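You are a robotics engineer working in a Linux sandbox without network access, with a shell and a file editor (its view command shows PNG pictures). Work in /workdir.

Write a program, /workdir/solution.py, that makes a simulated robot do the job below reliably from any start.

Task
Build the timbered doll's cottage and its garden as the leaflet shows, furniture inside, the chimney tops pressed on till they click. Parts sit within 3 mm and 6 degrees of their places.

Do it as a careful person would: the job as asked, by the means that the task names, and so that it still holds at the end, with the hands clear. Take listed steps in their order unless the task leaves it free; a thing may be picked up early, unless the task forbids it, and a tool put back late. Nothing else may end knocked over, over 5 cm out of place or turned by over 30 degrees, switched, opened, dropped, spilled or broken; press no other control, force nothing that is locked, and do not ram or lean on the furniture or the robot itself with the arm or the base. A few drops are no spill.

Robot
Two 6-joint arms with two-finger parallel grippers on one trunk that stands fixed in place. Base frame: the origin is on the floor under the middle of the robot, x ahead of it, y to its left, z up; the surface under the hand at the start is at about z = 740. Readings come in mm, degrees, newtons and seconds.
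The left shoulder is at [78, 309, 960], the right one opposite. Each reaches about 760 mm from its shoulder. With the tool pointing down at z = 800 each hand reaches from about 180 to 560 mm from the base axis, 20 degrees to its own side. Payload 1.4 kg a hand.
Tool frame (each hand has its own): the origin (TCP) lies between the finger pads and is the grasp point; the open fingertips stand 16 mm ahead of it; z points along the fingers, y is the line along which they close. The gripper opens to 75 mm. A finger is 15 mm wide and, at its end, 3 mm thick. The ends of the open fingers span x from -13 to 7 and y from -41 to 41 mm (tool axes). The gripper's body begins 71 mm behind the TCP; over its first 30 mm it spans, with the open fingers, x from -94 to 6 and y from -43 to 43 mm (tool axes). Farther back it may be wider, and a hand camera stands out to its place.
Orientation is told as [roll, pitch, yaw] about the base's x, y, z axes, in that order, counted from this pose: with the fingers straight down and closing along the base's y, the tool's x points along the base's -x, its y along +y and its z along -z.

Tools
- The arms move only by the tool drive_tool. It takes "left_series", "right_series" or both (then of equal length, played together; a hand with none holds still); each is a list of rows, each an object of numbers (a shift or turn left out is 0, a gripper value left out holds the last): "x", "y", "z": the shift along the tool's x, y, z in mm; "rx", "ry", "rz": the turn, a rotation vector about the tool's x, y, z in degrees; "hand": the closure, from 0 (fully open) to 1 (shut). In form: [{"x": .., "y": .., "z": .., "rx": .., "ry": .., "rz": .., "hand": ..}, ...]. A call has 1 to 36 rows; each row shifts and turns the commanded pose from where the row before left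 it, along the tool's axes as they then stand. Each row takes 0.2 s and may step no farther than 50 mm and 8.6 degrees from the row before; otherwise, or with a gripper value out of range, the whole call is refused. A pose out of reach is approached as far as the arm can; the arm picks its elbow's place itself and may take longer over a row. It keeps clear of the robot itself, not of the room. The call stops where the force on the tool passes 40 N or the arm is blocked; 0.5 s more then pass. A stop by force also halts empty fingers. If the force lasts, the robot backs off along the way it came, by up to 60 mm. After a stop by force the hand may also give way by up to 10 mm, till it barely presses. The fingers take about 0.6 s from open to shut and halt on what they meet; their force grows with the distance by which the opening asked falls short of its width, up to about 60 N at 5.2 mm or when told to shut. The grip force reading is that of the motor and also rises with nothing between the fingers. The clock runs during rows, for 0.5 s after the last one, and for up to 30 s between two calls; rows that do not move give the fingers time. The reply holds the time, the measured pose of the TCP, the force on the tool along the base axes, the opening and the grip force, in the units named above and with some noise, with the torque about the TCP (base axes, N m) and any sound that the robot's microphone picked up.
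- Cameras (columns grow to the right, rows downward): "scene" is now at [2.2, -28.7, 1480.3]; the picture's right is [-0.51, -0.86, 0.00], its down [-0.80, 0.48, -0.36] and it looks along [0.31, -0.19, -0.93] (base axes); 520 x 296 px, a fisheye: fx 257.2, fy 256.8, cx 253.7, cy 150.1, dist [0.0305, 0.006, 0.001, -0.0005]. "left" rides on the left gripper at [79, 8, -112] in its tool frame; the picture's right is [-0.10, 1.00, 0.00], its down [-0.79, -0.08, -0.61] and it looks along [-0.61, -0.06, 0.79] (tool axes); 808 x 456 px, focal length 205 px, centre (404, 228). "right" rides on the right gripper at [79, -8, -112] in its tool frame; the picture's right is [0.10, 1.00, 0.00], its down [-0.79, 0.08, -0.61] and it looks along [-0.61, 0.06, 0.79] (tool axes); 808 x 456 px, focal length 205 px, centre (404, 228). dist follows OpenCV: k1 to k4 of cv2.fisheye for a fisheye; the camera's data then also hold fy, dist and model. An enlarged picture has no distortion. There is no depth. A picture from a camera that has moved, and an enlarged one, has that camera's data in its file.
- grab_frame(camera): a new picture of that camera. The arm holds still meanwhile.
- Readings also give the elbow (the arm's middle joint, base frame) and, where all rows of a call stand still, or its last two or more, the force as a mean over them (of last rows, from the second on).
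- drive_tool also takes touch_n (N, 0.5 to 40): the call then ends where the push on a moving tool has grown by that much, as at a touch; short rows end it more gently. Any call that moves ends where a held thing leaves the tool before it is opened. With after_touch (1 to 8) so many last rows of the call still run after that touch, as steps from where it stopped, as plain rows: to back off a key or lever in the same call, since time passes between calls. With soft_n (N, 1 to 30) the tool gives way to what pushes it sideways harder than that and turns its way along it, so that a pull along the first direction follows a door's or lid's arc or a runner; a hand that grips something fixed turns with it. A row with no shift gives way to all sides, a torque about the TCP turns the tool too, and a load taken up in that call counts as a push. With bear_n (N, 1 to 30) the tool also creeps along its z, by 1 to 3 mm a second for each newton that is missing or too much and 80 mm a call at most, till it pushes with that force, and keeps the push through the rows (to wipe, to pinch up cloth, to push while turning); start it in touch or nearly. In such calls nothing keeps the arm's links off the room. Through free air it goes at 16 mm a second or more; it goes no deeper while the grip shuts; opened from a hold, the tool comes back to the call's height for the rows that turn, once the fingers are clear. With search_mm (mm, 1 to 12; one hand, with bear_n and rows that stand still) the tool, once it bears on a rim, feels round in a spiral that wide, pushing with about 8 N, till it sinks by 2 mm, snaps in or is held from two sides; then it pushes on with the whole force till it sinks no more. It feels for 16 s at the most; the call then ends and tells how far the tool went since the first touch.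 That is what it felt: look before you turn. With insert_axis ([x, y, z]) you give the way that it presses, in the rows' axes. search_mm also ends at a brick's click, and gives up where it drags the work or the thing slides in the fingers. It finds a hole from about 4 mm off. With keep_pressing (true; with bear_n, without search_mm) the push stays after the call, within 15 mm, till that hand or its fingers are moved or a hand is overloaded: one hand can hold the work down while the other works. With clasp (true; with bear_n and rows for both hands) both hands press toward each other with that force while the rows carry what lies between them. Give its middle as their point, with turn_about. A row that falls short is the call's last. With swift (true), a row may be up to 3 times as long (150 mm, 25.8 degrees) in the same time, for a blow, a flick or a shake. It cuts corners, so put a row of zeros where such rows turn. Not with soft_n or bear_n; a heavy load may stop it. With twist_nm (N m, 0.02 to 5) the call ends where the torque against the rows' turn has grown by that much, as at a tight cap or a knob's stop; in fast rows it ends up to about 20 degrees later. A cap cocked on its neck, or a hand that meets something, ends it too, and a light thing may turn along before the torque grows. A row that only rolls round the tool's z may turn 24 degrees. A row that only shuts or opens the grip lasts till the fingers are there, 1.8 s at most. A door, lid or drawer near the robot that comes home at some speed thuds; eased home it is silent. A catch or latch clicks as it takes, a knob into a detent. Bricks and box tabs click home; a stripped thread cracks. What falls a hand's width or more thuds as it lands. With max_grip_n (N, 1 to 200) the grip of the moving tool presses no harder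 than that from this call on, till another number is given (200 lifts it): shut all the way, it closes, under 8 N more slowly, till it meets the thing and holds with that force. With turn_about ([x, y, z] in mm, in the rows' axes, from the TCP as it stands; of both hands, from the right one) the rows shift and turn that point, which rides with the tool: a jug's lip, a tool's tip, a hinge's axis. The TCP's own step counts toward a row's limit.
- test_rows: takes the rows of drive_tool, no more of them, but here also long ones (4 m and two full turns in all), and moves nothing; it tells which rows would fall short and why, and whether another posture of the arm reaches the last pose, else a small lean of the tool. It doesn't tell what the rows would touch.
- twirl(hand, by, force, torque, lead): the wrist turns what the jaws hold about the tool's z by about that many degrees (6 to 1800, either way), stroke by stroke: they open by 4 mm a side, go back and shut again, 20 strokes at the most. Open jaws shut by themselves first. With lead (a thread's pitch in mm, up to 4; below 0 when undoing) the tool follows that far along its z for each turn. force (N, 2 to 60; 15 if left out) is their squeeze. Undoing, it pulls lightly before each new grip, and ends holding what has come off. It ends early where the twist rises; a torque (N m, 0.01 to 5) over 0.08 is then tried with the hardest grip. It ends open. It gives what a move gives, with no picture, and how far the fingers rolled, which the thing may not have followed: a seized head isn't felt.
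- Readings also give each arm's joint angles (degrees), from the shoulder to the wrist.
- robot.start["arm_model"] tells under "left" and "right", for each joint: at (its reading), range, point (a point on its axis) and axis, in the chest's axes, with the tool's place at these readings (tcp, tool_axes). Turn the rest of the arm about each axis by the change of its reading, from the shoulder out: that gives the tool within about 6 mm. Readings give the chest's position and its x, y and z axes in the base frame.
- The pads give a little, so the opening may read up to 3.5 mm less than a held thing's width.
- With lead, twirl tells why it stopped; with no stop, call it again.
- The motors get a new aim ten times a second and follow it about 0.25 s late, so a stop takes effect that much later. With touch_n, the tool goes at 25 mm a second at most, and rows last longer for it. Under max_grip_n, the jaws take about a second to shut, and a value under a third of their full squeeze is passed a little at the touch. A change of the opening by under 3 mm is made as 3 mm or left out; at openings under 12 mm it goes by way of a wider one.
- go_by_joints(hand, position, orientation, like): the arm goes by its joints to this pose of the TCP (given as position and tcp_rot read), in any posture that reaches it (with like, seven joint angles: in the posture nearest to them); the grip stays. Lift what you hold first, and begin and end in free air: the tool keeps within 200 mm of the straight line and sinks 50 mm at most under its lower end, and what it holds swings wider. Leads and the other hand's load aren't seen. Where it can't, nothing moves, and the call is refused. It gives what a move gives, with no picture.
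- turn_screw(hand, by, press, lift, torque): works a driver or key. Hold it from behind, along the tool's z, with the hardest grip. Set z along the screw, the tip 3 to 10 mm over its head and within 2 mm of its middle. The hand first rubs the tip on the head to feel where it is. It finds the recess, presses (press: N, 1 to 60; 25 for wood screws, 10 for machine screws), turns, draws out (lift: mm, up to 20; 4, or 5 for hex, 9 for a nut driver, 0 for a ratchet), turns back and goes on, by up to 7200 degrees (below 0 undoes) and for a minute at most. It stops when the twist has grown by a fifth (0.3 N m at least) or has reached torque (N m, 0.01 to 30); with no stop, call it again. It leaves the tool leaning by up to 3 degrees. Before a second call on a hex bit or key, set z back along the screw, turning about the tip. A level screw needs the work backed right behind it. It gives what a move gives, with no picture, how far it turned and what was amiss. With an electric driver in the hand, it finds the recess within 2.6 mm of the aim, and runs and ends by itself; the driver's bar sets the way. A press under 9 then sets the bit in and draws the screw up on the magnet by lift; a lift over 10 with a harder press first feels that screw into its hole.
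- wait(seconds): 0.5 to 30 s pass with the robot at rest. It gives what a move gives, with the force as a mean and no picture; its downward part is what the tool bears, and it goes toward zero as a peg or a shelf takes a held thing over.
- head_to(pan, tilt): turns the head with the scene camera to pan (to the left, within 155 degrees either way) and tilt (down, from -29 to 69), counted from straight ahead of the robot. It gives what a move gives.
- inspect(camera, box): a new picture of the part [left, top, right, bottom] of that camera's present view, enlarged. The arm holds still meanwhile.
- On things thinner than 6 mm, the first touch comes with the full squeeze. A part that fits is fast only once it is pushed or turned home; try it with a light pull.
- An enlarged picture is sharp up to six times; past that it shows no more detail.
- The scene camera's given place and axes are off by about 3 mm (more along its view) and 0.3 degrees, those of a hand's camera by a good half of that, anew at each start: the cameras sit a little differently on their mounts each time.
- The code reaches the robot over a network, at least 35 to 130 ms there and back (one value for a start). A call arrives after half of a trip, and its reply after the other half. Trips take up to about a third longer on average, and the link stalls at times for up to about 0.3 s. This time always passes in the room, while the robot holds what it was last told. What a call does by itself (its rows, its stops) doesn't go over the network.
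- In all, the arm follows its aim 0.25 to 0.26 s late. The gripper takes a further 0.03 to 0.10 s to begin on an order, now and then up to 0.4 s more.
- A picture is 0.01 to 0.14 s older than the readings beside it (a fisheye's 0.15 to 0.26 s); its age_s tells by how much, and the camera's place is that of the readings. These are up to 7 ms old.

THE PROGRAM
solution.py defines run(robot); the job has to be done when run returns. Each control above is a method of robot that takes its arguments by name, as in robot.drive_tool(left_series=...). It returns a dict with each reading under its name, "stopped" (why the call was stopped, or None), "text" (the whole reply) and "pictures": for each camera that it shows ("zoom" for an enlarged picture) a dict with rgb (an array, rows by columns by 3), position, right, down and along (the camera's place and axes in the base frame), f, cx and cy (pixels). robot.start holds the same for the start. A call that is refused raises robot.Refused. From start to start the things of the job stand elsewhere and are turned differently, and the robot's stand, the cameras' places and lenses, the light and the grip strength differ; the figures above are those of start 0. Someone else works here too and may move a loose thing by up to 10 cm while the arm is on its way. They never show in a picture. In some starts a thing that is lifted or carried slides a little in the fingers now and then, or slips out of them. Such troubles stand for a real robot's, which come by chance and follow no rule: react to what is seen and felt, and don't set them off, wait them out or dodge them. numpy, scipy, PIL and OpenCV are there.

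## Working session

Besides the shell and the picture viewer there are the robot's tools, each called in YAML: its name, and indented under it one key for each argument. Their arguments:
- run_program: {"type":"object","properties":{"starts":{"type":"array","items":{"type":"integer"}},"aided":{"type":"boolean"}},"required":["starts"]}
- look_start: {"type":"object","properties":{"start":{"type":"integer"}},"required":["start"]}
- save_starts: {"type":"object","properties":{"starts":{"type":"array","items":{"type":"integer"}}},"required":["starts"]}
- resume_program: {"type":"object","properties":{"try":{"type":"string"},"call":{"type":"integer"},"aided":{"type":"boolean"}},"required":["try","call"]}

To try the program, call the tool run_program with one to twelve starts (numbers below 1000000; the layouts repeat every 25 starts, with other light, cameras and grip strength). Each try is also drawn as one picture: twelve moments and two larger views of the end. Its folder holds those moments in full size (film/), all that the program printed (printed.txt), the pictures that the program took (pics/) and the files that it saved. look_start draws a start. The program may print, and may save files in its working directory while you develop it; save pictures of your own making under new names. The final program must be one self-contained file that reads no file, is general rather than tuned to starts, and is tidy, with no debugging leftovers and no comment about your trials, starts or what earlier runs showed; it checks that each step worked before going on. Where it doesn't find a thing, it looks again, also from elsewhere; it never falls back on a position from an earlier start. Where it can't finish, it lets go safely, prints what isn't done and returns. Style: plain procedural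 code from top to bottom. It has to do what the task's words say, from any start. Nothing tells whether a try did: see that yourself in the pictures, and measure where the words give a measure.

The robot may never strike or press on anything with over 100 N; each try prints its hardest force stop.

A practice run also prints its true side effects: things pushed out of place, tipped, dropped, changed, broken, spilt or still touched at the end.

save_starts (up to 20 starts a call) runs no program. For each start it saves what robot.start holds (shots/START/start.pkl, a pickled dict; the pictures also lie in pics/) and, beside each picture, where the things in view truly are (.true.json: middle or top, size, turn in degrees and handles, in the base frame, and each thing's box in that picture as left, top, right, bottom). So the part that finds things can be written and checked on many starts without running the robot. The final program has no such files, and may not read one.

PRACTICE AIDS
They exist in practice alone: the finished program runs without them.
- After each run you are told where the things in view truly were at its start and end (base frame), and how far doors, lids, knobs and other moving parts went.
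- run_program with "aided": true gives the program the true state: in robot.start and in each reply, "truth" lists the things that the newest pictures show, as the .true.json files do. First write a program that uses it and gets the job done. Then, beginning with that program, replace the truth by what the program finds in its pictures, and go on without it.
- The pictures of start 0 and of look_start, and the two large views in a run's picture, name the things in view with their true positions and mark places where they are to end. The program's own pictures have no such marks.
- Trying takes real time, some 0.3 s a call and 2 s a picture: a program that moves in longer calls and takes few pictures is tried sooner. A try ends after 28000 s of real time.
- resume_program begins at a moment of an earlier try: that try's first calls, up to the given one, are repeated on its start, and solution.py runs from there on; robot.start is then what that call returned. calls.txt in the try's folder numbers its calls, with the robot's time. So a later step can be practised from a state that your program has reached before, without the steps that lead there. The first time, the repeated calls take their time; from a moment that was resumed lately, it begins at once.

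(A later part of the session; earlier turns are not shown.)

```bash
cd /workdir && cat src/a_geom.py src/b_kit.py
```

```text
import cv2
import numpy as np
from scipy.spatial import ConvexHull
from scipy.spatial.transform import Rotation

# ---------------------------------------------------------------------------
# Poses: 4 x 4 matrices, millimetres; angles in degrees unless named otherwise
# ---------------------------------------------------------------------------

DOWN = np.diag([-1.0, 1.0, -1.0])
X, Y, Z = np.eye(3)


def unit(v):
    v = np.asarray(v, float)
    return v / (np.linalg.norm(v, axis=-1, keepdims=True) + 1e-12)


def rodrigues(radians):
    return cv2.Rodrigues(np.array(radians, float))[0]


def turn(axis, degrees):
    return rodrigues(unit(axis) * np.radians(degrees))


def rotvec(R):
    return Rotation.from_matrix(R).as_rotvec()


def pose(p=(0, 0, 0), R=None):
    T = np.eye(4)
    T[:3, 3] = p
    if R is not None:
        T[:3, :3] = R
    return T


def flat_pose(x, y, z=0.0, yaw=0.0):
    return pose((x, y, z), turn(Z, yaw))


def inverse(T):
    return pose(-T[:3, :3].T @ T[:3, 3], T[:3, :3].T)


def apply(T, points):
    return np.asarray(points, float) @ T[:3, :3].T + T[:3, 3]


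def shifted(T, shift):
    return pose(T[:3, 3] + shift, T[:3, :3])


def turned(T, R, about):
    return pose(about + R @ (T[:3, 3] - about), R @ T[:3, :3])


def nudged(T, twist):
    """T moved by a twist: a shift and a turn in radians about its own origin."""
    return pose(T[:3, 3] + twist[:3], rodrigues(twist[3:]) @ T[:3, :3])


def twist_between(A, B):
    """The twist that takes pose A to pose B."""
    return np.r_[B[:3, 3] - A[:3, 3], rotvec(B[:3, :3] @ A[:3, :3].T)]


def gap(A, B):
    """Distance and angle between two poses."""
    d = twist_between(A, B)
    return np.linalg.norm(d[:3]), np.degrees(np.linalg.norm(d[3:]))


def yaw_of(T):
    return np.degrees(np.arctan2(T[1, 0], T[0, 0]))


def angle_between(a, b):
    return np.degrees(np.arccos(np.clip(unit(a) @ unit(b), -1, 1)))


# ---------------------------------------------------------------------------
# Shapes: unions of coloured convex solids
# ---------------------------------------------------------------------------

MAX_PLANES = 26


def solid(points, colour, smooth=False):
    """The convex hull of points, as planes and edges."""
    points = np.asarray(points, float)
    hull = ConvexHull(points)
    planes = []
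    for plane in hull.equations:
        if not any(np.abs(plane - known).max() < 1e-4 for known in planes):
            planes.append(plane)
    edges = []
    for i, neighbours in enumerate(hull.neighbors):
        for j in neighbours[neighbours > i]:
            a, b = hull.equations[i, :3], hull.equations[j, :3]
            if a @ b < 0.9999:
                ends = np.intersect1d(hull.simplices[i], hull.simplices[j])
                edges.append((points[ends[0]], points[ends[1]], a, b, smooth and a @ b > 0.8))
    planes += [planes[0]] * (MAX_PLANES - len(planes))
    return {"points": points[hull.vertices], "planes": np.array(planes), "edges": edges,
            "colour": np.array(colour, float)}


def block(x0, x1, y0, y1, z0, z1, colour):
    return solid([(x, y, z) for x in (x0, x1) for y in (y0, y1) for z in (z0, z1)], colour)


def box(x, y, dx, dy, z0, z1, colour):
    return block(x - dx / 2, x + dx / 2, y - dy / 2, y + dy / 2, z0, z1, colour)


def circle(x, y, z, radius, n=20):
    a = np.arange(n) * 2 * np.pi / n
    return np.c_[x + radius * np.cos(a), y + radius * np.sin(a), np.full(n, z)]


def cone(x, y, r0, r1, z0, z1, colour, n=20):
    return solid(np.r_[circle(x, y, z0, r0, n), circle(x, y, z1, r1, n)], colour, True)


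def disc(x, y, radius, z0, z1, colour, n=20):
    return cone(x, y, radius, radius, z0, z1, colour, n)


def ring(x, y, inner, outer, z0, z1, colour, n=16):
    rims = [circle(x, y, z, r, n) for z in (z0, z1) for r in (inner, outer)]
    return [solid([rim[k] for rim in rims for k in (i - 1, i)], colour, True) for i in range(n)]


def frame(x, y, dx, dy, wall, z0, z1, colour):
    """Four walls around a pocket of dx by dy."""
    return ([box(x + s * (dx + wall) / 2, y, wall, dy + 2 * wall, z0, z1, colour) for s in (-1, 1)]
            + [box(x, y + s * (dy + wall) / 2, dx, wall, z0, z1, colour) for s in (-1, 1)])


def skin(solids, spacing):
    """Points all over the surface of solids, their corners among them."""
    found = [s["points"] for s in solids]
    for s in solids:
        for a, b, c in s["points"][ConvexHull(s["points"]).simplices]:
            n = int(2 * max(np.linalg.norm(b - a), np.linalg.norm(c - a)) / spacing) + 1
            u, v = np.mgrid[:n + 1, :n + 1].reshape(2, -1, 1) / n
            found.append((a + u * (b - a) + v * (c - a))[(u + v)[:, 0] < 1.001])
    points = np.concatenate(found)
    return points[np.unique(np.round(points / spacing), axis=0, return_index=True)[1]]


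def shape(solids, spacing=1.5):
    """Packs solids into arrays, with sample points along their edges."""
    samples = []
    for s in solids:
        for a, b, n0, n1, smooth in s["edges"]:
            length = np.linalg.norm(b - a)
            count = max(1, int(length / spacing))
            for k in range(count if length > 0.8 else 0):
                samples.append(np.r_[a + (b - a) * (k + 0.5) / count, (b - a) / length, n0, n1,
                                     smooth, length / count, (k * 0.618 + len(samples) // 97 * 0.37) % 1])
    samples = np.array(samples)
    low = np.array([s["points"].min(0) for s in solids])
    high = np.array([s["points"].max(0) for s in solids])
    return {"planes": np.array([s["planes"] for s in solids]), "low": low, "high": high,
            "colours": np.array([s["colour"] for s in solids]),
            "points": np.concatenate([s["points"] for s in solids]),
            "at": samples[:, :3], "along": samples[:, 3:6], "sides": samples[:, 6:12].reshape(-1, 2, 3),
            "smooth": samples[:, 12] > 0, "length": samples[:, 13], "lot": samples[:, 14]}


# ---------------------------------------------------------------------------
# The kit. Its frame lies on the mat under the middle of the cottage, x to the
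# back, y to the left. A part's frame lies in the middle of its underside.
# ---------------------------------------------------------------------------

GRASS, PINE, STONE, OAK = (103, 130, 60), (190, 152, 96), (172, 161, 137), (86, 60, 40)
MAT, EARTH, BRASS, PLASTER = (139, 116, 92), (113, 92, 68), (155, 108, 32), (258, 244, 205)
BEAM, RED, GLASS, BRICK = (101, 70, 43), (197, 87, 63), (110, 130, 140), (183, 105, 75)
SLATE, TILE, PINK, CLAY = (119, 119, 122), (188, 102, 74), (216, 151, 151), (203, 121, 79)
LEAF, BARK, CASK, BLUE = (90, 123, 67), (84, 58, 39), (150, 104, 64), (80, 96, 124)
WHITE, CAP, SOOT, STEEL = (225, 210, 184), (163, 150, 127), (58, 50, 42), (85, 85, 82)
TABLE = (215, 203, 180)
MASK = (-1, -1, -1)  # the colour of what pictures are not asked about

TABLE_Z, LAWN_Z, POST_Z = -9.0, 13.6, 71.6
LOFT_Z = POST_Z + 5
ROOF_Z = 71.0
STUB_Z = ROOF_Z + 69.4
CAP_Z = STUB_Z + 24
MAT_BOX = (-254.0, 65.7, -389.6, 389.6)
TABLE_FRONT = -290.0


def lathe(profile, colour):
    """A turned shape from pairs of radius and height."""
    return [cone(0, 0, a[0], b[0], a[1], b[1], colour) for a, b in zip(profile, profile[1:])]


def prism(outline, x0, x1, colour):
    return solid([(x, y, z) for x in (x0, x1) for y, z in outline], colour)


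def painted(y0, y1, z0, z1, colour):
    return block(-2.1, 2.1, y0, y1, z0, z1, colour)


def foot(dx, dy, inset, height, colour):
    """The bevelled lower end of a part."""
    return solid([(a * (dx / 2 - less), b * (dy / 2 - less), z) for a in (-1, 1) for b in (-1, 1)
                  for less, z in ((inset, 0), (0, height))], colour)


def wall_solids(length, studs=(), sill=True):
    end = length / 2 - 3.5
    return ([box(0, 0, 4, length, 2, 57.6, PLASTER), foot(4, length, 1, 2, PLASTER), painted(-end, end, 52, 56, BEAM)]
            + [painted(-end, end, z, z + 4, BEAM) for z in (2, 16) if sill]
            + [painted(y - 1.9, y + 1.9, 6, 52, BEAM) for y in studs])


def gable_solids():
    return [prism([(-41, 8), (41, 8), (0, 49)], -2, 2, PLASTER), box(0, 0, 4, 60, 0, 8, PLASTER),
            painted(-14, 14, 30.8, 34, BEAM), painted(-37, 37, 8, 11.4, BEAM)]


def fence_solids():
    outline = [(-2.1, 8), (2.1, 8), (-2.1, 26), (2.1, 26), (0, 29)]
    return ([box(0, 0, 4, 62, 0, 8, WHITE), box(0, 0, 2.5, 60, 18, 21.5, WHITE)]
            + [prism([(7 * k + y, z) for y, z in outline], -2, 2, WHITE) for k in range(-4, 5)])


def loft_solids():
    solids = [box(0, 0, 96, 156, 0, 5, PINE), box(0, 0, 40, 5, 5, 29, PLASTER)] + frame(0, 33, 22, 38, 3, 5, 8, BLUE)
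    for y in (-70, 70):
        solids += [box(0, y + s * 3.95, 61.2, 3.1, 5, 13, OAK) for s in (-1, 1)]
        solids += [solid([(s * x, y + dy, z) for dy in (-5.5, 5.5)
                          for x, z in ((30.6, 5), (45, 5), (45, 7.5), (39.5, 13), (30.6, 13))], OAK) for s in (-1, 1)]
    return solids


def roof_solids():
    slabs = [solid([(s * x, y, z) for y in (-82, 82) for x, z in ((57.4, 2.4), (55, 0), (0, 59.6), (0, 54.8))], SLATE)
             for s in (-1, 1)]
    peg = [(a * w, b * w - 48, z) for a in (-1, 1) for b in (-1, 1) for w, z in ((5, 69.4), (5, 76), (3.8, 78))]
    return slabs + [box(0, 0, 8, 163.2, 55.6, 68, TILE), box(0, -48, 20, 22, 49.6, 69.4, BRICK), solid(peg, PINE)]


def chimney_solids():
    pegs = [cone(0, y, 2.5, r, z0, z1, PINE, 12) for y in (-10, 10) for r, z0, z1 in ((2.5, 24, 29.4), (1.5, 29.4, 31))]
    return [box(0, 0, 20, 22, 0, 20, BRICK), box(0, 0, 22, 34, 20, 24, CAP)] + pegs


def post_solids():
    solids = []
    for sx in (-1, 1):
        for sy in (-1, 1):
            pieces = ((-2.5, 6, -2.5, 6), (-6, -2.5, 2.5, 6), (2.5, 6, -6, -2.5), (-6, -2.5, -6, -2.5))
            solids += [block(sx * (40 + a), sx * (40 + b), sy * (70 + c), sy * (70 + d), LAWN_Z, POST_Z, OAK)
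                       for a, b, c, d in pieces]
            solids.append(disc(sx * 40, sy * 70, 2, POST_Z, POST_Z + 4, BRASS, 12))
        solids += [box(x, sx * 20, dx, dy, LAWN_Z, POST_Z, OAK)
                   for x, dx, dy in ((-44.25, 3.5, 12), (-40, 5, 5), (-35.75, 3.5, 12))]
    return solids


def garden_solids():
    z = LAWN_Z
    return ([box(-28, 0, 170, 250, 0, z - 0.1, GRASS), box(0, 0, 80, 140, z - 0.1, z, PINE),
             block(-112, -44, -11, 11, z - 0.1, z, STONE)]
            + frame(15, 28, 20, 44, 3, z, z + 4, OAK) + frame(0, -41, 38, 18, 3, z, z + 4, STONE)
            + frame(-100, 52, 4.7, 64.3, 3.6, z, z + 8, STONE) + frame(-100, -52, 4.7, 64.3, 3.6, z, z + 8, STONE)
            + ring(-36, -103, 10.9, 14.2, z, z + 4, STONE) + ring(-28, 106.2, 3.9, 8.4, z, z + 11.6, EARTH))


def holder_solids(x, y, length, height):
    end = length / 2 + 7
    return ([box(x + s * 5.3, y, 5.8, 2 * end, 0, height, PINE) for s in (-1, 1)]
            + [box(x, y + s * (end - 3), 4.8, 6, 0, height, PINE) for s in (-1, 1)])


def kind(solids, faces, turns=(0, 180)):
    """A kind of part. Faces are what the pads may take: the axis they close along and a box.

    Turns are those about z that leave it the same; a turned part has none listed.
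    """
    form = shape(solids)
    size = np.ptp(form["points"], axis=0).max()
    volumes = [ConvexHull(s["points"]).volume for s in solids]
    return {"shape": form, "skin": skin(solids, max(2.5, size / 25)), "size": size, "turns": turns,
            "middle": np.average([s["points"].mean(0) for s in solids], 0, volumes),
            "faces": [(axis, np.reshape(b, (3, 2))) for axis, b in faces]}


def wall_kind(solids, length):
    return kind(solids, [(0, (-2, 2, -length / 2, length / 2, 0, 57.6))])


KINDS = {
    "stair": kind([block(-9, 9, 6 * k - 21, 21, 7 * k, 7 * k + 7, PINE) for k in range(7)],
                  [(0, (-9, 9, -21, 21, 0, 49))], (0,)),
    "fireplace": kind([box(0, 0, 36, 16, 0, 22.5, BRICK), box(0, 0, 36.4, 16.4, 22.5, 26.3, OAK),
                       box(0, 0, 24, 16, 26.3, 46, BRICK), box(0, 0, 20, 16.2, 3.7, 19, SOOT)],
                      [(1, (-12, 12, -8, 8, 0, 46)), (0, (-12, 12, -8, 8, 26.3, 46))]),
    "side wall": wall_kind(wall_solids(74, (-12, 12)), 74),
    "long wall": wall_kind(wall_solids(134, (-48, -24, 0, 24, 48)), 134),
    "door": wall_kind(wall_solids(34, sill=False) + [painted(-11, 11, 0, 46.1, RED)], 34),
    "window": wall_kind(wall_solids(44) + [painted(-8.4, 8.4, 26.6, 43, GLASS)], 44),
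    "loft": kind(loft_solids(), [(1, (-20, 20, -2.5, 2.5, 5, 29))], (0,)),
    "cot": kind([block(-10, 10, -18, 15.6, 0, 8, OAK), block(-10, 10, 15.6, 18, 0, 17, OAK),
                 block(-6.8, 6.8, 7.4, 14.7, 8, 11.5, WHITE), block(-9.4, 9.4, -17.3, 6, 8, 11.7, PINK)],
                [(0, (-10, 10, -18, 18, 0, 10))], (0,)),
    "gable": kind(gable_solids(), [(0, (-2, 2, -41, 41, 0, 49))]),
    "roof": kind(roof_solids(), [(0, (-4, 4, -37, 81, 56, 68))], (0,)),
    "chimney": kind(chimney_solids(), [(0, (-11, 11, -17, 17, 10, 24)), (1, (-11, 11, -17, 17, 10, 24)),
                                       (0, (-10, 10, -11, 11, 0, 20)), (1, (-10, 10, -11, 11, 0, 20))]),
    "pot": kind(lathe([(6, 0), (6, 2), (5.5, 3), (5.25, 12), (6, 13), (6, 15)], CLAY) + [disc(0, 0, 4, 15, 15.1, SOOT)],
                [(0, (-6, 6, -1, 1, 0, 15))], ()),
    "barrel": kind(lathe([(9.3, 0), (10.6, 8.7), (10.6, 16.3), (9.3, 25)], CASK), [(0, (-10.6, 10.6, -1, 1, 5, 20))], ()),
    "tree": kind(lathe([(1.9, 0), (3.5, 2.5), (3.5, 36.5)], BARK)
                 + lathe([(5, 36.5), (13.1, 41.5), (16.1, 53), (13.2, 64.5), (4.9, 70.6)], LEAF),
                 [(0, (-3.5, 3.5, -1, 1, 3, 36)), (0, (-16.1, 16.1, -1, 1, 48, 58))], ()),
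    "fence": kind(fence_solids(), [(0, (-2, 2, -31, 31, 0, 27))]),
}

# The leaflet's steps in order: the kind of part, its place, and how deep it is sunk into what takes it.
STEPS = [
    ("stair", flat_pose(15, 28, LAWN_Z), 4), ("fireplace", flat_pose(0, -41, LAWN_Z), 4),
    ("long wall", flat_pose(40, 0, LAWN_Z), 58),
    ("side wall", flat_pose(0, -70, LAWN_Z, 90), 58), ("side wall", flat_pose(0, 70, LAWN_Z, 90), 58),
    ("door", flat_pose(-40, 0, LAWN_Z), 58),
    ("window", flat_pose(-40, -45, LAWN_Z), 58), ("window", flat_pose(-40, 45, LAWN_Z), 58),
    ("loft", flat_pose(0, 0, POST_Z), 4),
    ("cot", flat_pose(0, 33, LOFT_Z), 3),
    ("gable", flat_pose(0, 70, LOFT_Z, 90), 8), ("gable", flat_pose(0, -70, LOFT_Z, 90), 8),
    ("roof", flat_pose(0, 0, ROOF_Z), 6),
    ("chimney", flat_pose(0, -48, STUB_Z), 8.6),
    ("pot", flat_pose(0, -38, CAP_Z), 7), ("pot", flat_pose(0, -58, CAP_Z), 7),
    ("barrel", flat_pose(-36, -103, LAWN_Z), 4), ("tree", flat_pose(-28, 106.2, LAWN_Z), 11.6),
    ("fence", flat_pose(-100, 52, LAWN_Z), 8), ("fence", flat_pose(-100, -52, LAWN_Z), 8),
]

# The holders that are fixed to the mat: what they are made for, their place, the slot's length and depth.
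HOLDERS = [("long wall", 33.6, 232, 134, 13), ("side wall", -70.4, 200, 74, 13), ("side wall", -18.4, 200, 74, 13),
           ("door", -18.4, 320, 34, 13), ("window", -70.4, 320, 44, 13), ("window", -122.4, 182, 44, 13),
           ("gable", -126.4, -215, 60, 7.8), ("gable", -74.4, -215, 60, 7.8),
           ("fence", -156.4, 55, 62, 9.8), ("fence", -156.4, -55, 62, 9.8)]

FIXED = ([(shape(solids), np.eye(4)) for solids in
          [garden_solids(), post_solids(), [block(*MAT_BOX, TABLE_Z, 0, MAT)],
           [box(-216.5, 45, 20, 20, 0, 14, PINE), disc(-216.5, 45, 4, 14, 14.1, OAK)]]
          + [holder_solids(*holder[1:]) for holder in HOLDERS]])


# ---------------------------------------------------------------------------
# The robot's own shape
# ---------------------------------------------------------------------------

# Sections of a finger: z, its rear edge and its thickness. The front edge is straight.
FINGER = [(16, -5, 1.9), (8, -13, 3.2), (-4, -23.5, 5.2), (-16, -33.5, 8.5), (-30, -47.5, 14.5),
          (-42, -62, 19.5), (-52, -90, 23.5), (-62, -94, 23.5)]
FINGER_FRONT = 6.3


def finger_solids(side, colour, grow=0.0):
    sections = [[(x, side * y, z + grow) for x in (rear - grow, FINGER_FRONT + grow) for y in (-grow, thick + grow)]
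                for z, rear, thick in FINGER]
    return [solid(a + b, colour) for a, b in zip(sections, sections[1:])] + [
        block(-94, FINGER_FRONT, 0, side * 24, -70, -62, colour)]


PALM = [block(-96, 7, -44, 44, -84, -61, MASK), disc(-44, 0, 31, -175, -84, MASK, 12),
        block(-96, -72, -16, 16, -105, -84, MASK), block(-15, 75, -14, 14, -126, -114, MASK),
        block(70, 102, -23, 23, -135, -102, MASK)]
LINKS = [block(-42, 42, -45, 45, 60, 309, MASK), block(-55, 55, -45, 45, -45, 292, MASK),
         block(-88, 35, -42, 42, -38, 106, MASK)]
WRIST = np.array([-44, 0, -166.3])

FINGER_SHAPES = [shape(finger_solids(side, STEEL)[:-1]) for side in (-1, 1)]
FINGER_MASKS = [shape(finger_solids(side, MASK, 0.7), 50) for side in (-1, 1)]
PALM_MASK, LINK_MASKS = shape(PALM, 50), [shape([link], 50) for link in LINKS]
FINGER_SKIN = np.r_[skin(finger_solids(1, MASK)[:3], 2.5), skin(finger_solids(1, MASK)[3:], 7)]
PALM_SKIN, LINK_SKINS = skin(PALM, 16), [skin([link], 40) for link in LINKS]

# Where the arms must not go: the table, the leaning leaflet behind the mat, and the room's right side.
ROOM = shape([block(TABLE_FRONT, 900, -900, 900, -200, TABLE_Z, MASK), block(-900, 900, -900, -665, -200, 900, MASK),
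              solid([(x, y, z) for y in (-290, 290) for x, z in ((78, TABLE_Z), (240, 270), (400, 270), (400, TABLE_Z))], MASK)], 999)
# The robot's platform and the mast of its head, in the base frame.
TRUNK = shape([block(-300, 160, -420, 420, 500, 895, MASK), block(-300, 40, -70, 70, 895, 1600, MASK)], 999)
```

```bash
cd /workdir && cat src/c_see.py src/d_arm.py
```

```text
# ---------------------------------------------------------------------------
# Pictures: projecting shapes into them and fitting poses to their edges
# ---------------------------------------------------------------------------

BLOOM = 0.22  # pixels by which a bright face seems to spread into a black one


def camera_pose(picture):
    R = np.column_stack([picture["right"], picture["down"], picture["along"]])
    u, _, vt = np.linalg.svd(R)
    return pose(picture["position"], u @ vt)


def make_view(picture, T):
    """A picture without distortion, with the pose of its camera."""
    image = np.asarray(picture["rgb"], np.float32)
    return {"image": cv2.GaussianBlur(image, (0, 0), 0.7), "T": T, "f": float(picture["f"]),
            "centre": np.array([picture["cx"], picture["cy"]], float) - 0.5,
            "size": np.array(image.shape[1::-1])}


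def project(view, points):
    """Pixels and depths of points."""
    local = apply(inverse(view["T"]), points)
    depth = np.maximum(local[..., 2], 1e-3)
    return view["centre"] + view["f"] * local[..., :2] / depth[..., None], local[..., 2]


def rays(view, pixels):
    """Directions through pixels, scaled to unit depth."""
    local = np.c_[(pixels - view["centre"]) / view["f"], np.ones(len(pixels))]
    return local @ view["T"][:3, :3].T


def sample(view, pixels):
    flat = pixels.reshape(-1, 2).astype(np.float32)
    rows = -(-len(flat) // 1000)
    grid = np.resize(flat, (rows, 1000, 2))
    got = cv2.remap(view["image"], grid, None, cv2.INTER_LINEAR, borderMode=cv2.BORDER_REPLICATE)
    return got.reshape(-1, 3)[:len(flat)].reshape(pixels.shape[:-1] + (3,))


def cast(bodies, origin, directions, shade=0.44):
    """What rays meet first: depth, colour and the index of the body."""
    n = len(directions)
    depth, which = np.full(n, np.inf), np.full(n, -1)
    colour = np.tile(np.array(TABLE, float), (n, 1))
    for index, (form, T) in enumerate(bodies):
        o = apply(inverse(T), origin)
        d = directions @ T[:3, :3]
        per = (1 / np.where(np.abs(d) < 1e-9, 1e-9, d)).astype(np.float32)
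        a, b = (form["low"].min(0) - o) * per, (form["high"].max(0) - o) * per
        near = np.flatnonzero(np.maximum(np.minimum(a, b).max(1), 0) <= np.maximum(a, b).min(1))
        enter, leave = 0.0, np.inf
        for k in range(3):
            a = (form["low"][:, k] - o[k]).astype(np.float32) * per[near, k, None]
            b = (form["high"][:, k] - o[k]).astype(np.float32) * per[near, k, None]
            enter, leave = np.maximum(enter, np.minimum(a, b)), np.minimum(leave, np.maximum(a, b))
        ray, part = np.nonzero(enter <= leave)
        if not len(ray):
            continue
        ray = near[ray]
        normals = form["planes"][part, :, :3]
        rate = np.einsum("ijk,ik->ij", normals, d[ray])
        rate[np.abs(rate) < 1e-9] = 1e-9
        t = -(form["planes"][..., :3] @ o + form["planes"][..., 3])[part] / rate
        entering = np.where(rate < 0, t, -np.inf)
        face, first = entering.argmax(1), entering.max(1)
        hit = np.flatnonzero((first <= np.where(rate > 0, t, np.inf).min(1)) & (first > 0) & (first < depth[ray]))
        hit = hit[np.argsort(-first[hit])]
        up = normals[hit, face[hit]] @ T[2, :3]
        depth[ray[hit]], which[ray[hit]] = first[hit], index
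        colour[ray[hit]] = form["colours"][part[hit]] * (1 - shade + shade * np.clip(up, -0.5, 1))[:, None]
    return depth, colour, which


def visible_edges(view, bodies, wanted, pitch=5.0, most=900):
    """Points on the edges of the wanted bodies that should show, with the colours on both sides."""
    origin = view["T"][:3, 3]
    found = []
    for index in wanted:
        form, T = bodies[index]
        facing = np.einsum("ijk,ik->ij", form["sides"], apply(inverse(T), origin) - form["at"]) > 0
        pixel, depth = project(view, apply(T, form["at"]))
        keep = np.where(form["smooth"], facing[:, 0] != facing[:, 1], facing.any(1))
        keep &= (depth > 20) & (pixel > 4).all(1) & (pixel < view["size"] - 5).all(1)
        keep = np.flatnonzero(keep)
        run = project(view, apply(T, form["at"][keep] + 0.1 * form["along"][keep]))[0] - pixel[keep]
        share = np.linalg.norm(run, axis=1) * 10 * form["length"][keep] / pitch
        share *= min(1, 2 * most / (np.minimum(share, 1).sum() + 1))
        chosen = form["lot"][keep] < share
        keep, run = keep[chosen], unit(run[chosen])
        found.append((np.full(len(keep), index), keep, form["at"][keep], pixel[keep], depth[keep],
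                      np.c_[-run[:, 1], run[:, 0]]))
    body, number, at, pixel, depth, normal = (np.concatenate(column) for column in zip(*found))
    n = len(body)
    met, colour, which = cast(bodies, origin, rays(view, np.r_[pixel, pixel - normal, pixel + normal]))
    before, after = colour[n:2 * n], colour[2 * n:]
    masked = (before[:, 0] < 0) | (after[:, 0] < 0)
    keep = (met[:n] > depth - 0.15) & (np.linalg.norm(after - before, axis=1) > 14) & ~masked
    return {"body": body[keep], "number": number[keep], "at": at[keep], "normal": normal[keep],
            "before": before[keep], "after": after[keep]}


def edge_points(edges, bodies):
    points = np.zeros_like(edges["at"])
    for index in np.unique(edges["body"]):
        mine = edges["body"] == index
        points[mine] = apply(bodies[index][1], edges["at"][mine])
    return points


def edge_response(view, edges, pixel, reach):
    """How much the picture looks like each edge, at whole pixels along its normal."""
    steps = np.arange(-reach - 2, reach + 3)
    profile = sample(view, pixel[:, None] + steps[None, :, None] * edges["normal"][:, None]) / view.get("gain", 1.0)
    step = edges["after"] - edges["before"]
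    size = np.linalg.norm(step, axis=1)[:, None]
    slope = profile[:, 3:-1] - profile[:, 1:-3]
    along = np.einsum("ijk,ik->ij", slope, unit(step))
    agree = np.clip(along / (np.linalg.norm(slope, axis=2) + 1), 0, 1)
    miss = (colour_distance(profile[:, :-4], edges["before"][:, None])
            + colour_distance(profile[:, 4:], edges["after"][:, None]))
    strength = np.clip(along, 0, None) / (0.25 * size + 8)
    return along, agree ** 2 * strength / (1 + strength) * 2 / (1 + miss)


def colour_distance(seen, expected):
    """A squared distance that forgives shade more than hue."""
    ratio = np.log((np.maximum(seen, 0) + 20) / (np.maximum(expected, 0) + 20))
    shade = ratio.mean(-1, keepdims=True)
    return (shade[..., 0] / 0.55) ** 2 + ((ratio - shade) ** 2).sum(-1) / 0.22 ** 2


def edge_matches(view, edges, pixel, reach):
    """For each edge point the three best places along its normal, and their quality."""
    along, quality = edge_response(view, edges, pixel, reach + 1)
    left, middle, right = along[:, :-2], along[:, 1:-1], along[:, 2:]
    quality = np.where((middle >= left) & (middle > right), quality[:, 1:-1], 0)
    offset = np.arange(-reach, reach + 1) + 0.5 * (left - right) / np.minimum(left - 2 * middle + right, -1e-6)
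    light = edges["after"].sum(1), edges["before"].sum(1)
    offset += BLOOM * ((light[0] - light[1]) / (light[0] + light[1]))[:, None]
    best = np.argsort(-quality, axis=1)[:, :3]
    return np.take_along_axis(offset, best, 1), np.take_along_axis(quality, best, 1)


def edge_gradient(view, points, normal):
    """How far an edge point moves along its normal in the picture, per millimetre in space."""
    local = apply(inverse(view["T"]), points)
    g = np.c_[normal, -(normal * local[:, :2]).sum(1) / local[:, 2]] * (view["f"] / local[:, 2:])
    return g @ view["T"][:3, :3].T


def pick_matches(offset, quality, moved, sigma):
    """The residual and weight of the match that best suits the present fit."""
    residual = offset - moved[:, None]
    weight = np.where(quality > 0.12, quality, 0) / (1 + (residual / sigma) ** 2) ** 2
    best = weight.argmax(1)[:, None]
    return np.take_along_axis(residual, best, 1)[:, 0], np.take_along_axis(weight, best, 1)[:, 0]


def spread(mm, degrees):
    """The covariance of a pose from its standard deviations."""
    return np.diag(np.r_[np.broadcast_to(mm, 3), np.radians(np.broadcast_to(degrees, 3))] ** 2.0)


def best_shift(view, edges, pixel, reach):
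    """The shift of all edge points in the picture that most of them agree with."""
    quality = edge_response(view, edges, pixel, reach)[1]
    grid = np.mgrid[-reach:reach + 1, -reach:reach + 1].reshape(2, -1).T
    grid = grid[np.linalg.norm(grid, axis=1) <= reach]
    heading = np.round(np.arctan2(edges["normal"][:, 1], edges["normal"][:, 0]) * 12 / np.pi).astype(int) % 24
    votes = np.zeros(len(grid))
    for h in np.unique(heading):
        mine = heading == h
        at = grid @ unit(edges["normal"][mine].mean(0))
        votes += np.interp(at, np.arange(-reach, reach + 1), quality[mine].sum(0)) / mine.sum() ** 0.25
    return grid[votes.argmax()]


def fit(views, bodies, wanted, T, cov, camera=False, reaches=(5, 3, 2), search=0, begin=None, most=900):
    """Refines the pose T, of the wanted bodies or of the camera, so that their edges meet those seen.

    Returns the pose, its covariance and the share of the edges that were found.
    """
    prior, information = T, np.linalg.inv(cov)
    bodies, views = list(bodies), list(views)
    T = T if begin is None else begin
    normal_matrix, found = information, 0.0
    for stage, reach in enumerate(([search] if search else []) + list(reaches)):
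        if camera:
            views = [dict(view, T=T) for view in views]
        else:
            for index in wanted:
                bodies[index] = (bodies[index][0], T)
        rows = []
        for view in views:
            edges = visible_edges(view, bodies, wanted, 3.0, most)
            if len(edges["at"]) < 6:
                continue
            points = edge_points(edges, bodies)
            pixel = project(view, points)[0]
            g = edge_gradient(view, points, edges["normal"])
            J = np.c_[g, np.cross(points - T[:3, 3], g)] * (-1 if camera else 1)
            if search and stage == 0:
                offset = edges["normal"] @ best_shift(view, edges, pixel, reach)
                rows.append((J, np.tile(offset[:, None], 3), np.full((len(J), 3), 0.2)))
                break
            rows.append((J, *edge_matches(view, edges, pixel, reach)))
        if not rows:
            return prior, cov, 0.0
        J, offset, quality = (np.concatenate(column) for column in zip(*rows))
        away, twist = twist_between(prior, T), np.zeros(6)
        for sigma in np.geomspace(reach * 0.9, max(0.7, reach * 0.3), 6):
            residual, weight = pick_matches(offset, quality, J @ twist, sigma)
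            trust = weight / (1.5 * max(1.0, sigma)) ** 2
            normal_matrix = information + J.T @ (J * trust[:, None])
            twist += np.linalg.solve(normal_matrix, J.T @ (trust * residual) - information @ (away + twist))
        T = nudged(T, twist)
        found = float(np.mean((weight > 0.08) & (np.abs(residual) < 1.2)))
    return T, np.linalg.inv(normal_matrix), found
# ---------------------------------------------------------------------------
# Arms: kinematics, and learning how the true hand differs from its readings
# ---------------------------------------------------------------------------

HANDS = ("left", "right")
JOINTS = [0, 1, 3, 4, 5, 6]
STRAIGHT_ELBOW = 22.0
# Unknowns of an arm: shift and tilt of its foot, and per joint its offset, sag and backlash,
# and the shift and turn of its camera on the mount.
FOOT, OFFSET, SAG, BACKLASH, MOUNT = (slice(k, k + 6) for k in range(0, 30, 6))
ARM_DOUBT = np.r_[[12.0] * 3, [0.012] * 3, [2.0] * 6, 0.01, 0.15, 0.15, 0.5, 0.5, 0.01,
                  0.12, 0.04, 0.04, 0.04, 0.1, 0.1, [1.7] * 3, [0.003] * 3]
MODEL_NOISE = spread(0.3, 0.07)


def read_pose(reply, hand):
    R = Rotation.from_euler("xyz", reply[hand + "_tcp_rot"], degrees=True).as_matrix()
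    return pose(reply[hand + "_position"], R @ DOWN)


def make_arm(start, hand):
    model = start["arm_model"][hand]
    chest = np.array([0.0, 0.0, np.round(start["chest position"][2])])
    u, _, vt = np.linalg.svd(np.array(model["tool_axes"]).T)
    arm = {"hand": hand, "at": np.array(model["at"])[JOINTS], "range": np.array(model["range"])[JOINTS],
           "points": np.array(model["point"])[JOINTS] + chest, "axes": unit(np.array(model["axis"])[JOINTS]),
           "tool": pose(model["tcp"] + chest, u @ vt)}
    arm.update(q=arm["at"].copy(), aim=arm["tool"], lean=np.zeros(6), kit=np.eye(4), held=None,
               width=start[hand + "_gripper_width"], errors=np.zeros(30), doubt=np.diag(ARM_DOUBT ** 2),
               mount=inverse(arm["tool"]) @ camera_pose(start["pictures"][hand]), droop=np.zeros(6),
               lens=dict(make_view(start["pictures"][hand], None), image=None))
    square = np.array([0, 0, 90, 90, 90, 0.0])
    arm["tool"], arm["points"], arm["axes"] = chain(arm, square)
    arm["at"] = square
    return arm


def chain(arm, q):
    """The tool's pose and the joints' points and axes at the angles q, as the robot reckons them."""
    R, t = np.eye(3), np.zeros(3)
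    points, axes = np.zeros((6, 3)), np.zeros((6, 3))
    for i, angle in enumerate(np.radians(q - arm["at"])):
        points[i], axes[i] = R @ arm["points"][i] + t, R @ arm["axes"][i]
        R = R @ rodrigues(arm["axes"][i] * angle)
        t = points[i] - R @ arm["points"][i]
    return pose(t, R) @ arm["tool"], points, axes


def jacobian(point, points, axes):
    """The twist at a point per degree of each joint."""
    return np.radians(np.vstack([np.cross(axes, point - points).T, axes.T]))


def solve_joints(arm, T):
    """Joint angles for reckoned tool poses, elbow up, and how far the poses lie out of reach."""
    P, A = arm["points"], arm["axes"]
    whole = T @ inverse(arm["tool"])
    R = whole[..., :3, :3]
    wrist = R @ [P[5, 0], P[5, 1], P[4, 2]] + whole[..., :3, 3] - P[0]
    azimuth = np.arctan2(wrist[..., 1], wrist[..., 0])
    c, s = np.cos(azimuth)[..., None], np.sin(azimuth)[..., None]
    radial, across = c * R[..., 0, :] + s * R[..., 1, :], c * R[..., 1, :] - s * R[..., 0, :]
    pitch, swing = np.arctan2(radial[..., 2], R[..., 2, 2]), -np.arcsin(np.clip(across[..., 2], -1, 1))
    roll = np.arctan2(across[..., 0], across[..., 1])
    drop = P[3, 2] - P[4, 2]
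    out = np.hypot(wrist[..., 0], wrist[..., 1]) + P[0, 0] + drop * np.sin(pitch) - P[1, 0]
    up = wrist[..., 2] + P[0, 2] + drop * np.cos(pitch) - P[1, 2]
    upper, fore = np.linalg.norm(P[2] - P[1]), np.linalg.norm(P[3] - P[2])
    span = np.hypot(out, up)
    bend = np.arccos(np.clip((span ** 2 - upper ** 2 - fore ** 2) / (2 * upper * fore), -1, 1))
    shoulder = np.arctan2(out, up) - np.arctan2(fore * np.sin(bend), upper + fore * np.cos(bend))
    elbow = bend - np.arctan2(P[3, 0] - P[2, 0], P[3, 2] - P[2, 2])
    change = [azimuth * A[0, 2], shoulder, elbow, pitch - shoulder - elbow, swing * A[4, 0], roll * A[5, 2]]
    return arm["at"] + np.degrees(np.stack(change, -1)), span - upper - fore


def foot_of(arm, errors):
    return arm["kit"] @ turned(pose(errors[FOOT][:3]), rodrigues(errors[FOOT][3:]), arm["points"][0])


def true_chain(arm, q, lean, errors=None):
    """The tool's true pose in the kit's frame, with the joints' points, axes and loads."""
    errors = arm["errors"] if errors is None else errors
    T, P, A = chain(arm, q)
    weights = ((1, 12, P[1:3].mean(0)), (2, 10, P[2:4].mean(0)), (3, 6, P[4]), (5, 8, P[5] + 40 * T[:3, 2]))
    load = sum(newtons / 1000 * (np.cross(centre - P, -Z) * A).sum(1) * (np.arange(6) <= link)
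               for link, newtons, centre in weights)
    T, P, A = chain(arm, q + errors[OFFSET] + errors[SAG] * load - errors[BACKLASH] * lean)
    foot = foot_of(arm, errors)
    return foot @ T, apply(foot, P), A @ foot[:3, :3].T, load


def mount_of(arm, errors=None):
    return nudged(arm["mount"], (arm["errors"] if errors is None else errors)[MOUNT])


def camera_model(arm, q, errors):
    """The hand camera's true pose, and its derivative by the arm's unknowns."""
    T, P, A, load = true_chain(arm, q, arm["lean"], errors)
    camera = T @ mount_of(arm, errors)
    J = jacobian(camera[:3, 3], P, A)
    K, R, O = arm["kit"][:3, :3], T[:3, :3], np.zeros((3, 3))
    foot = np.block([[K, np.cross(K.T, camera[:3, 3] - P[0]).T], [O, K]])
    return camera, np.hstack([foot, J, J * load, -J * arm["lean"], np.block([[R, O], [O, R]])])


def learn_arm(arm, q, camera, cov):
    """A Kalman step: the camera was seen to be there at the angles q."""
    errors = arm["errors"]
    for _ in range(3):
        expected, H = camera_model(arm, q, errors)
        gain = arm["doubt"] @ H.T @ np.linalg.inv(H @ arm["doubt"] @ H.T + cov)
        errors = arm["errors"] + gain @ (twist_between(expected, camera) + H @ (errors - arm["errors"]))
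    arm["errors"], arm["doubt"] = errors, arm["doubt"] - gain @ H @ arm["doubt"]


def rough_joints(arm, goals):
    """The readings at which the tool is near true poses, and a cost that is infinite out of reach."""
    q, beyond = solve_joints(arm, inverse(foot_of(arm, arm["errors"])) @ goals)
    q = q - arm["errors"][OFFSET]
    room = np.minimum(q - arm["range"][:, 0], arm["range"][:, 1] - q)
    room[..., 2] = np.minimum(room[..., 2], q[..., 2] - STRAIGHT_ELBOW)
    room[..., 4] -= 8
    cost = (np.clip(1 - (room - 6) / 16, 0, None) ** 2).sum(-1)
    return q, np.where((room.min(-1) > 6) & (beyond < 0), cost, np.inf)


def joints_for(arm, goal):
    """The readings at which the tool truly is at goal."""
    q = rough_joints(arm, goal)[0]
    return q - arm["errors"][SAG] * true_chain(arm, q, np.zeros(6))[3]


def tool_of(arm):
    return true_chain(arm, arm["q"], arm["lean"])[0]


def note_joints(arm, q):
    arm["lean"] = np.clip(arm["lean"] + np.where(np.abs(q - arm["q"]) > 0.04, q - arm["q"], 0) / 0.15, -1, 1)
    arm["q"] = q


def read_joints(arm, reply):
    """The joint angles that best agree with all readings of a reply."""
    q = np.array(reply[arm["hand"] + "_joint angles"])[JOINTS]
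    T, P, A = chain(arm, q)
    weight = np.r_[[1 / 0.12] * 3, [1 / 0.0012] * 3]
    J = np.vstack([jacobian(T[:3, 3], P, A) * weight[:, None], np.eye(6) / 0.05])
    miss = np.r_[twist_between(T, read_pose(reply, arm["hand"])) * weight, np.zeros(6)]
    return q + np.linalg.lstsq(J, miss, rcond=None)[0]


def rows_through(start, poses):
    """Rows of drive_tool that take the commanded pose from start through the poses."""
    rows = []
    for goal in poses:
        distance, angle = gap(start, goal)
        count = int(max(distance / 48, angle / 8.4)) + 1
        twist = twist_between(start, goal) / count
        for _ in range(count):
            local = np.r_[twist[:3] @ start[:3, :3], np.degrees(twist[3:] @ start[:3, :3])]
            rows.append(dict(zip(("x", "y", "z", "rx", "ry", "rz"), local.tolist())))
            start = nudged(start, twist)
    return rows
```

```bash
cd /workdir && cat src/e_plan.py src/f_move.py
```

```text
# ---------------------------------------------------------------------------
# Planning: clearances, paths and grips
# ---------------------------------------------------------------------------

TRAVEL_ROOM = 14.0  # what a travelling arm keeps clear, as it trails its command
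LEVERS = np.radians([700, 700, 480, 300, 230, 170.0])  # millimetres per degree of each joint, at the most


def other_hand(hand):
    return HANDS[1 - HANDS.index(hand)]


def link_poses(T, points, axes):
    ends = [points[1], points[2], points[3], apply(T, WRIST)]
    along = [unit(b - a) for a, b in zip(ends, ends[1:])]
    return [pose(a, np.column_stack([np.cross(axes[2], z), axes[2], z])) for a, z in zip(ends, along)]


def finger_poses(T, width):
    return [T @ pose((0, side * max(width, 0) / 2, 0)) for side in (-1, 1)]


def arm_bodies(arm, q=None):
    T, P, A, _ = true_chain(arm, arm["q"] if q is None else q, arm["lean"])
    return ([(PALM_MASK, T)] + list(zip(FINGER_MASKS, finger_poses(T, arm["width"])))
            + list(zip(LINK_MASKS, link_poses(T, P, A))))


def part_pose(job, part):
    return tool_of(job["arms"][part["hand"]]) @ part["in hand"] if part["hand"] else part["T"]


def part_bodies(job, without=()):
    return [(KINDS[part["kind"]]["shape"], part_pose(job, part)) for part in job["parts"]
            if (part["hand"] or part["T"] is not None) and not any(part is other for other in without)]


def obstacles(bodies):
    """The planes and bounding boxes of all solids of bodies, in the kit's frame."""
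    planes, low, high = [], [], []
    for form, T in bodies:
        planes.append(form["planes"] @ inverse(T))
        middle, half = apply(T, (form["low"] + form["high"]) / 2), (form["high"] - form["low"]) / 2 @ np.abs(T[:3, :3].T)
        low.append(middle - half)
        high.append(middle + half)
    return np.concatenate(planes), np.concatenate(low), np.concatenate(high)


def surroundings(job, hand, without=(), other_arm=True):
    """What an arm and its load have to keep clear of."""
    arm = job["arms"][hand]
    return obstacles(FIXED + [(ROOM, np.eye(4)), (TRUNK, arm["kit"])] + part_bodies(job, [arm["held"], *without])
                     + arm_bodies(job["arms"][other_hand(hand)]) * other_arm)


def clearance(around, points, limit):
    """The least distance from points to the obstacles, up to limit; negative inside of them."""
    planes, low, high = around
    near = np.flatnonzero((low < points.max(0) + limit).all(1) & (high > points.min(0) - limit).all(1))
    apart = 0.0
    for k in range(3):
        apart = apart + np.maximum(np.maximum(low[near, k] - points[:, k, None], points[:, k, None] - high[near, k]), 0) ** 2
    i, j = np.nonzero(apart < limit ** 2)
    if not len(i):
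        return limit
    distance = (np.einsum("ijk,ik->ij", planes[near[j], :, :3], points[i]) + planes[near[j], :, 3]).max(1)
    return min(limit, np.where(apart[i, j] > 0, np.maximum(distance, np.sqrt(apart[i, j])), distance).min())


def finger_points(T, width):
    points = FINGER_SKIN + [0, width / 2, 0]
    return apply(T, np.r_[points, points * [1, -1, 1]])


def arm_clearance(arm, around, q, width, limit, load=None):
    """How clear the arm is at the angles q; its palm and links are given some room of their own."""
    T, P, A, _ = true_chain(arm, q, np.zeros(6))
    least = clearance(around, finger_points(T, width), limit)
    if load is not None:
        least = clearance(around, apply(T, load), max(least, 0.1)) if least > 0 else least
    for points in [apply(T, PALM_SKIN)] + [apply(L, link) for L, link in zip(link_poses(T, P, A), LINK_SKINS)]:
        if least > 0:
            least = min(least, clearance(around, points, least + 5) - 5)
    return least


def load_of(arm):
    part = arm["held"]
    return apply(part["in hand"], KINDS[part["kind"]]["skin"]) if part else None


def way_is_clear(room_at, a, b):
    """Walks from the angles a to b in steps that the clearance found allows."""
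    length, done = np.linalg.norm((b - a) * LEVERS) + 1e-6, 0.0
    while done < 1:
        room = room_at(a + (b - a) * done)
        if room < 0:
            return False
        done += (room + 7) / length
    return True


def plan_path(job, hand, goal):
    """Joint angles to pass on the way to goal, or None."""
    arm, around = job["arms"][hand], surroundings(job, hand)
    start, load = arm["q"], load_of(arm)
    ends = [min(TRAVEL_ROOM, arm_clearance(arm, around, q, arm["width"], TRAVEL_ROOM, load) - 1) for q in (start, goal)]

    def room_at(q):
        needed = min(end + 0.25 * np.linalg.norm((q - at) * LEVERS) for end, at in zip(ends, (start, goal)))
        return arm_clearance(arm, around, q, arm["width"], 36, load) - min(needed, TRAVEL_ROOM)

    if ends[1] < 0:
        return None
    if way_is_clear(room_at, start, goal):
        return [goal]
    low, high = arm["range"][:, 0] + 8, arm["range"][:, 1] - 8
    low[2], low[4], high[4] = STRAIGHT_ELBOW + 8, 20, 160
    trees = [[(start, [])], [(goal, [])]]
    for attempt in range(400):
        mine, theirs = trees[attempt % 2], trees[1 - attempt % 2]
        q, trail = mine[job["dice"].integers(len(mine))]
        lift = np.array([0, -1.0, 0.3, 0.7, 0, 0]) * job["dice"].uniform(4, 30)
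        new = np.clip(q + lift + job["dice"].normal(0, min(2 + attempt / 4, 22), 6), low, high)
        if room_at(new) < 0 or not way_is_clear(room_at, q, new):
            continue
        mine.append((new, trail + [q]))
        for there, rest in sorted(theirs, key=lambda node: np.linalg.norm((node[0] - new) * LEVERS))[:2]:
            if way_is_clear(room_at, new, there):
                path = trail + [q, new, there] + rest[::-1]
                return (path[::-1] if attempt % 2 else path)[1:]
    return None


def grips_of(kind):
    """All ways to take a kind of part: the tool's poses in its frame, the widths and the costs."""
    if "grips" in kind:
        return kind["grips"]
    inside, grips = obstacles([(kind["shape"], np.eye(4))]), []
    heights, rears = np.array(FINGER)[::-1, :2].T
    for axis, bounds in kind["faces"]:
        normal, width = np.eye(3)[axis], np.ptp(bounds[axis])
        ticks = [[b.mean()] if k == axis else np.arange(b[0] + 0.75, b[1], 1.5) for k, b in enumerate(bounds)]
        face = np.stack(np.meshgrid(*ticks), -1).reshape(-1, 3)
        surface = face + normal * (width / 2 - 0.2)
        face = face[(surface @ inside[0][..., :3].transpose(0, 2, 1) + inside[0][:, None, :, 3]).max(2).min(0) < 0.8]
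        pitch = np.clip(np.ptp(bounds, axis=1) / 8, 3, 12)
        cell = np.round((face - bounds.mean(1)) / pitch)
        for spot in np.unique(cell, axis=0) * pitch + bounds.mean(1):
            for angle in range(0, 360, 12):
                for side in (1, -1):
                    z = turn(normal, angle) @ np.roll(normal, 1)
                    R = np.column_stack([np.cross(side * normal, z), side * normal, z])
                    G = pose(spot - 10 * z, R)
                    x, _, depth = ((face - G[:3, 3]) @ R).T
                    pad = face[(depth < 15) & (depth > -15) & (x < FINGER_FRONT - 1) & (x > np.interp(depth, heights, rears) + 1)]
                    if len(pad) < (10 if kind["turns"] else 5) or depth.min() < -40:
                        continue
                    span = np.linalg.norm(pad.std(0))
                    lever = np.linalg.norm((pad.mean(0) - kind["middle"])[:2])
                    grips.append((G, width, (4.5 / span) ** 2 + lever / 18 + max(0, -depth.min() - 5) / 40))
    kind["grips"] = dict(zip(("G", "width", "cost"), (np.array(column) for column in zip(*grips))))
    return kind["grips"]


def variants(kind, T):
    """The poses that put a part where T does."""
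    return np.array([T @ flat_pose(0, 0, 0, angle) for angle in kind["turns"] or range(0, 360, 15)])


def stance_costs(arm, tools):
    """What speaks against tool poses, before obstacles are looked at in full."""
    cost = np.maximum(rough_joints(arm, tools)[1], rough_joints(arm, pose((0, 0, 45)) @ tools)[1])
    corners = np.array([[x, y, z, 1] for y in (-1, 1) for x, y, z in
                        ((6, 4 * y, 16), (-5, 4 * y, 16), (-94, 40 * y, -58), (100, 22 * y, -104), (-44, 45 * y, -200))])
    lowest = (tools[..., 2, :] @ corners.T).min(-1)
    tilt = np.degrees(np.arccos(np.clip(-tools[..., 2, 2], -1, 1)))
    return np.where(lowest > TABLE_Z, cost + (tilt / 50) ** 2 + 8 * tools[..., 2, 1] ** 2, np.inf)


def stance_room(arm, around, T, width, heights=(0, 10, 25, 45)):
    """The clearance of the arm while its tool comes straight down to T."""
    least = 6.0
    for height in heights:
        if least > 0.8:
            least = arm_clearance(arm, around, rough_joints(arm, shifted(T, height * Z))[0], width, least)
    return least


def room_cost(room):
    return ((6 - room) / 3) ** 2 if room > 0.8 else np.inf


def choose_grip(job, part, source, targets, hands=HANDS, tries=150):
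    """The best way for one hand to take a part at source and to set it down at one of the targets."""
    kind = KINDS[part["kind"]]
    grips, options, arounds = grips_of(kind), [], {}
    itself = obstacles([(kind["shape"], np.eye(4))])
    picks, places = variants(kind, source), np.concatenate([variants(kind, T) for T in targets])
    for hand in hands:
        arm = job["arms"][hand]
        pick, place = (stance_costs(arm, poses[None] @ grips["G"][:, None]) for poses in (picks, places))
        total = grips["cost"] + pick.min(1) + place.min(1)
        options += [(total[g], hand, g, pick[g], place[g]) for g in np.flatnonzero(np.isfinite(total))]
        arounds[hand] = surroundings(job, hand, [part], other_arm=False)
    best = {"cost": np.inf}
    for bound, hand, g, pick, place in sorted(options, key=lambda option: option[0]):
        G, width, arm = grips["G"][g], grips["width"][g], job["arms"][hand]
        if bound > best["cost"] or tries < 0 and best["cost"] < np.inf:
            break
        if min(clearance(itself, finger_points(G, width + 2), 1) + 1, clearance(itself, apply(G, PALM_SKIN), 8) - 6) < 1.1:
            continue
        tries -= 1
        option = {"cost": grips["cost"][g], "hand": hand, "G": G, "width": width}
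        for name, poses, costs, opening in (("place", places, place, width + 5), ("pick", picks, pick, width + 12)):
            found = (np.inf, None)
            for k in np.argsort(costs)[:6]:
                if costs[k] < found[0]:
                    cost = costs[k] + room_cost(stance_room(arm, arounds[hand], poses[k] @ G, opening))
                    found = (cost, poses[k]) if cost < found[0] else found
            option["cost"] += found[0]
            option[name] = found[1]
            if option["cost"] >= best["cost"]:
                break
        best = option if option["cost"] < best["cost"] else best
    return best if best["cost"] < np.inf else None


# ---------------------------------------------------------------------------
# Moving
# ---------------------------------------------------------------------------

FRICTION = np.array([0.3, 0.8, 0.6, 0.5, 0.4, 0.35])  # degrees by which a joint lags its command
FULL_OPENING = 75.0


class Mishap(Exception):
    """A step did not go as planned and has to be thought over."""


def note_reply(job, reply):
    for hand, arm in job["arms"].items():
        note_joints(arm, read_joints(arm, reply))
        arm["width"], arm["force"] = reply[hand + "_gripper_width"], np.array(reply[hand + "_force"])
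    job["reply"] = reply


def send_rows(job, hand, rows, **options):
    arm = job["arms"][hand]
    for first in range(0, len(rows), 36):
        reply = job["robot"].drive_tool(**{hand + "_series": rows[first:first + 36]}, **options)
        note_reply(job, reply)
        if reply["stopped"]:
            arm["aim"] = chain(arm, arm["q"])[0]
            break
    return reply


def drive(job, hand, commands, still=1, opening=None, **options):
    """Commands the joints to pass through these angles, one row each."""
    arm = job["arms"][hand]
    poses = [chain(arm, q)[0] for q in commands]
    rows = rows_through(arm["aim"], poses) + [{"x": 0.0} for _ in range(still)]
    if opening is not None:
        rows[0]["hand"] = float(np.clip(1 - opening / FULL_OPENING, 0, 1))
    arm["aim"] = poses[-1] if poses else arm["aim"]
    return send_rows(job, hand, rows, **options)


def command_of(arm):
    return solve_joints(arm, arm["aim"])[0]


def ramp(a, b, count):
    return [a + (b - a) * (k + 1) / count for k in range(count)]


def eased(a, b, pace):
    """Joint angles from a to b that start and end gently, at most pace millimetres apart."""
    count = int(1.5 * max(np.linalg.norm((b - a) * LEVERS) / pace, np.abs(b - a).max() / 8)) + 1
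    return [a + (b - a) * (3 - 2 * s) * s * s for s in np.arange(1, count + 1) / count]


def travel(job, hand, goal, opening=None):
    """Takes the arm to the angles goal through free air."""
    arm = job["arms"][hand]
    path = plan_path(job, hand, goal)
    if path is None:
        raise Mishap(f"no clear way for the {hand} arm")
    path = [command_of(arm)] + [q + arm["droop"] for q in path]
    commands = [q for a, b in zip(path, path[1:]) for q in eased(a, b, 45 if arm["held"] else 70)]
    if drive(job, hand, commands, opening=opening)["stopped"]:
        raise Mishap(f"the {hand} arm was stopped: {job['reply']['stopped']}")


def set_opening(job, hand, opening, **options):
    return drive(job, hand, [], opening=opening, **options)
```

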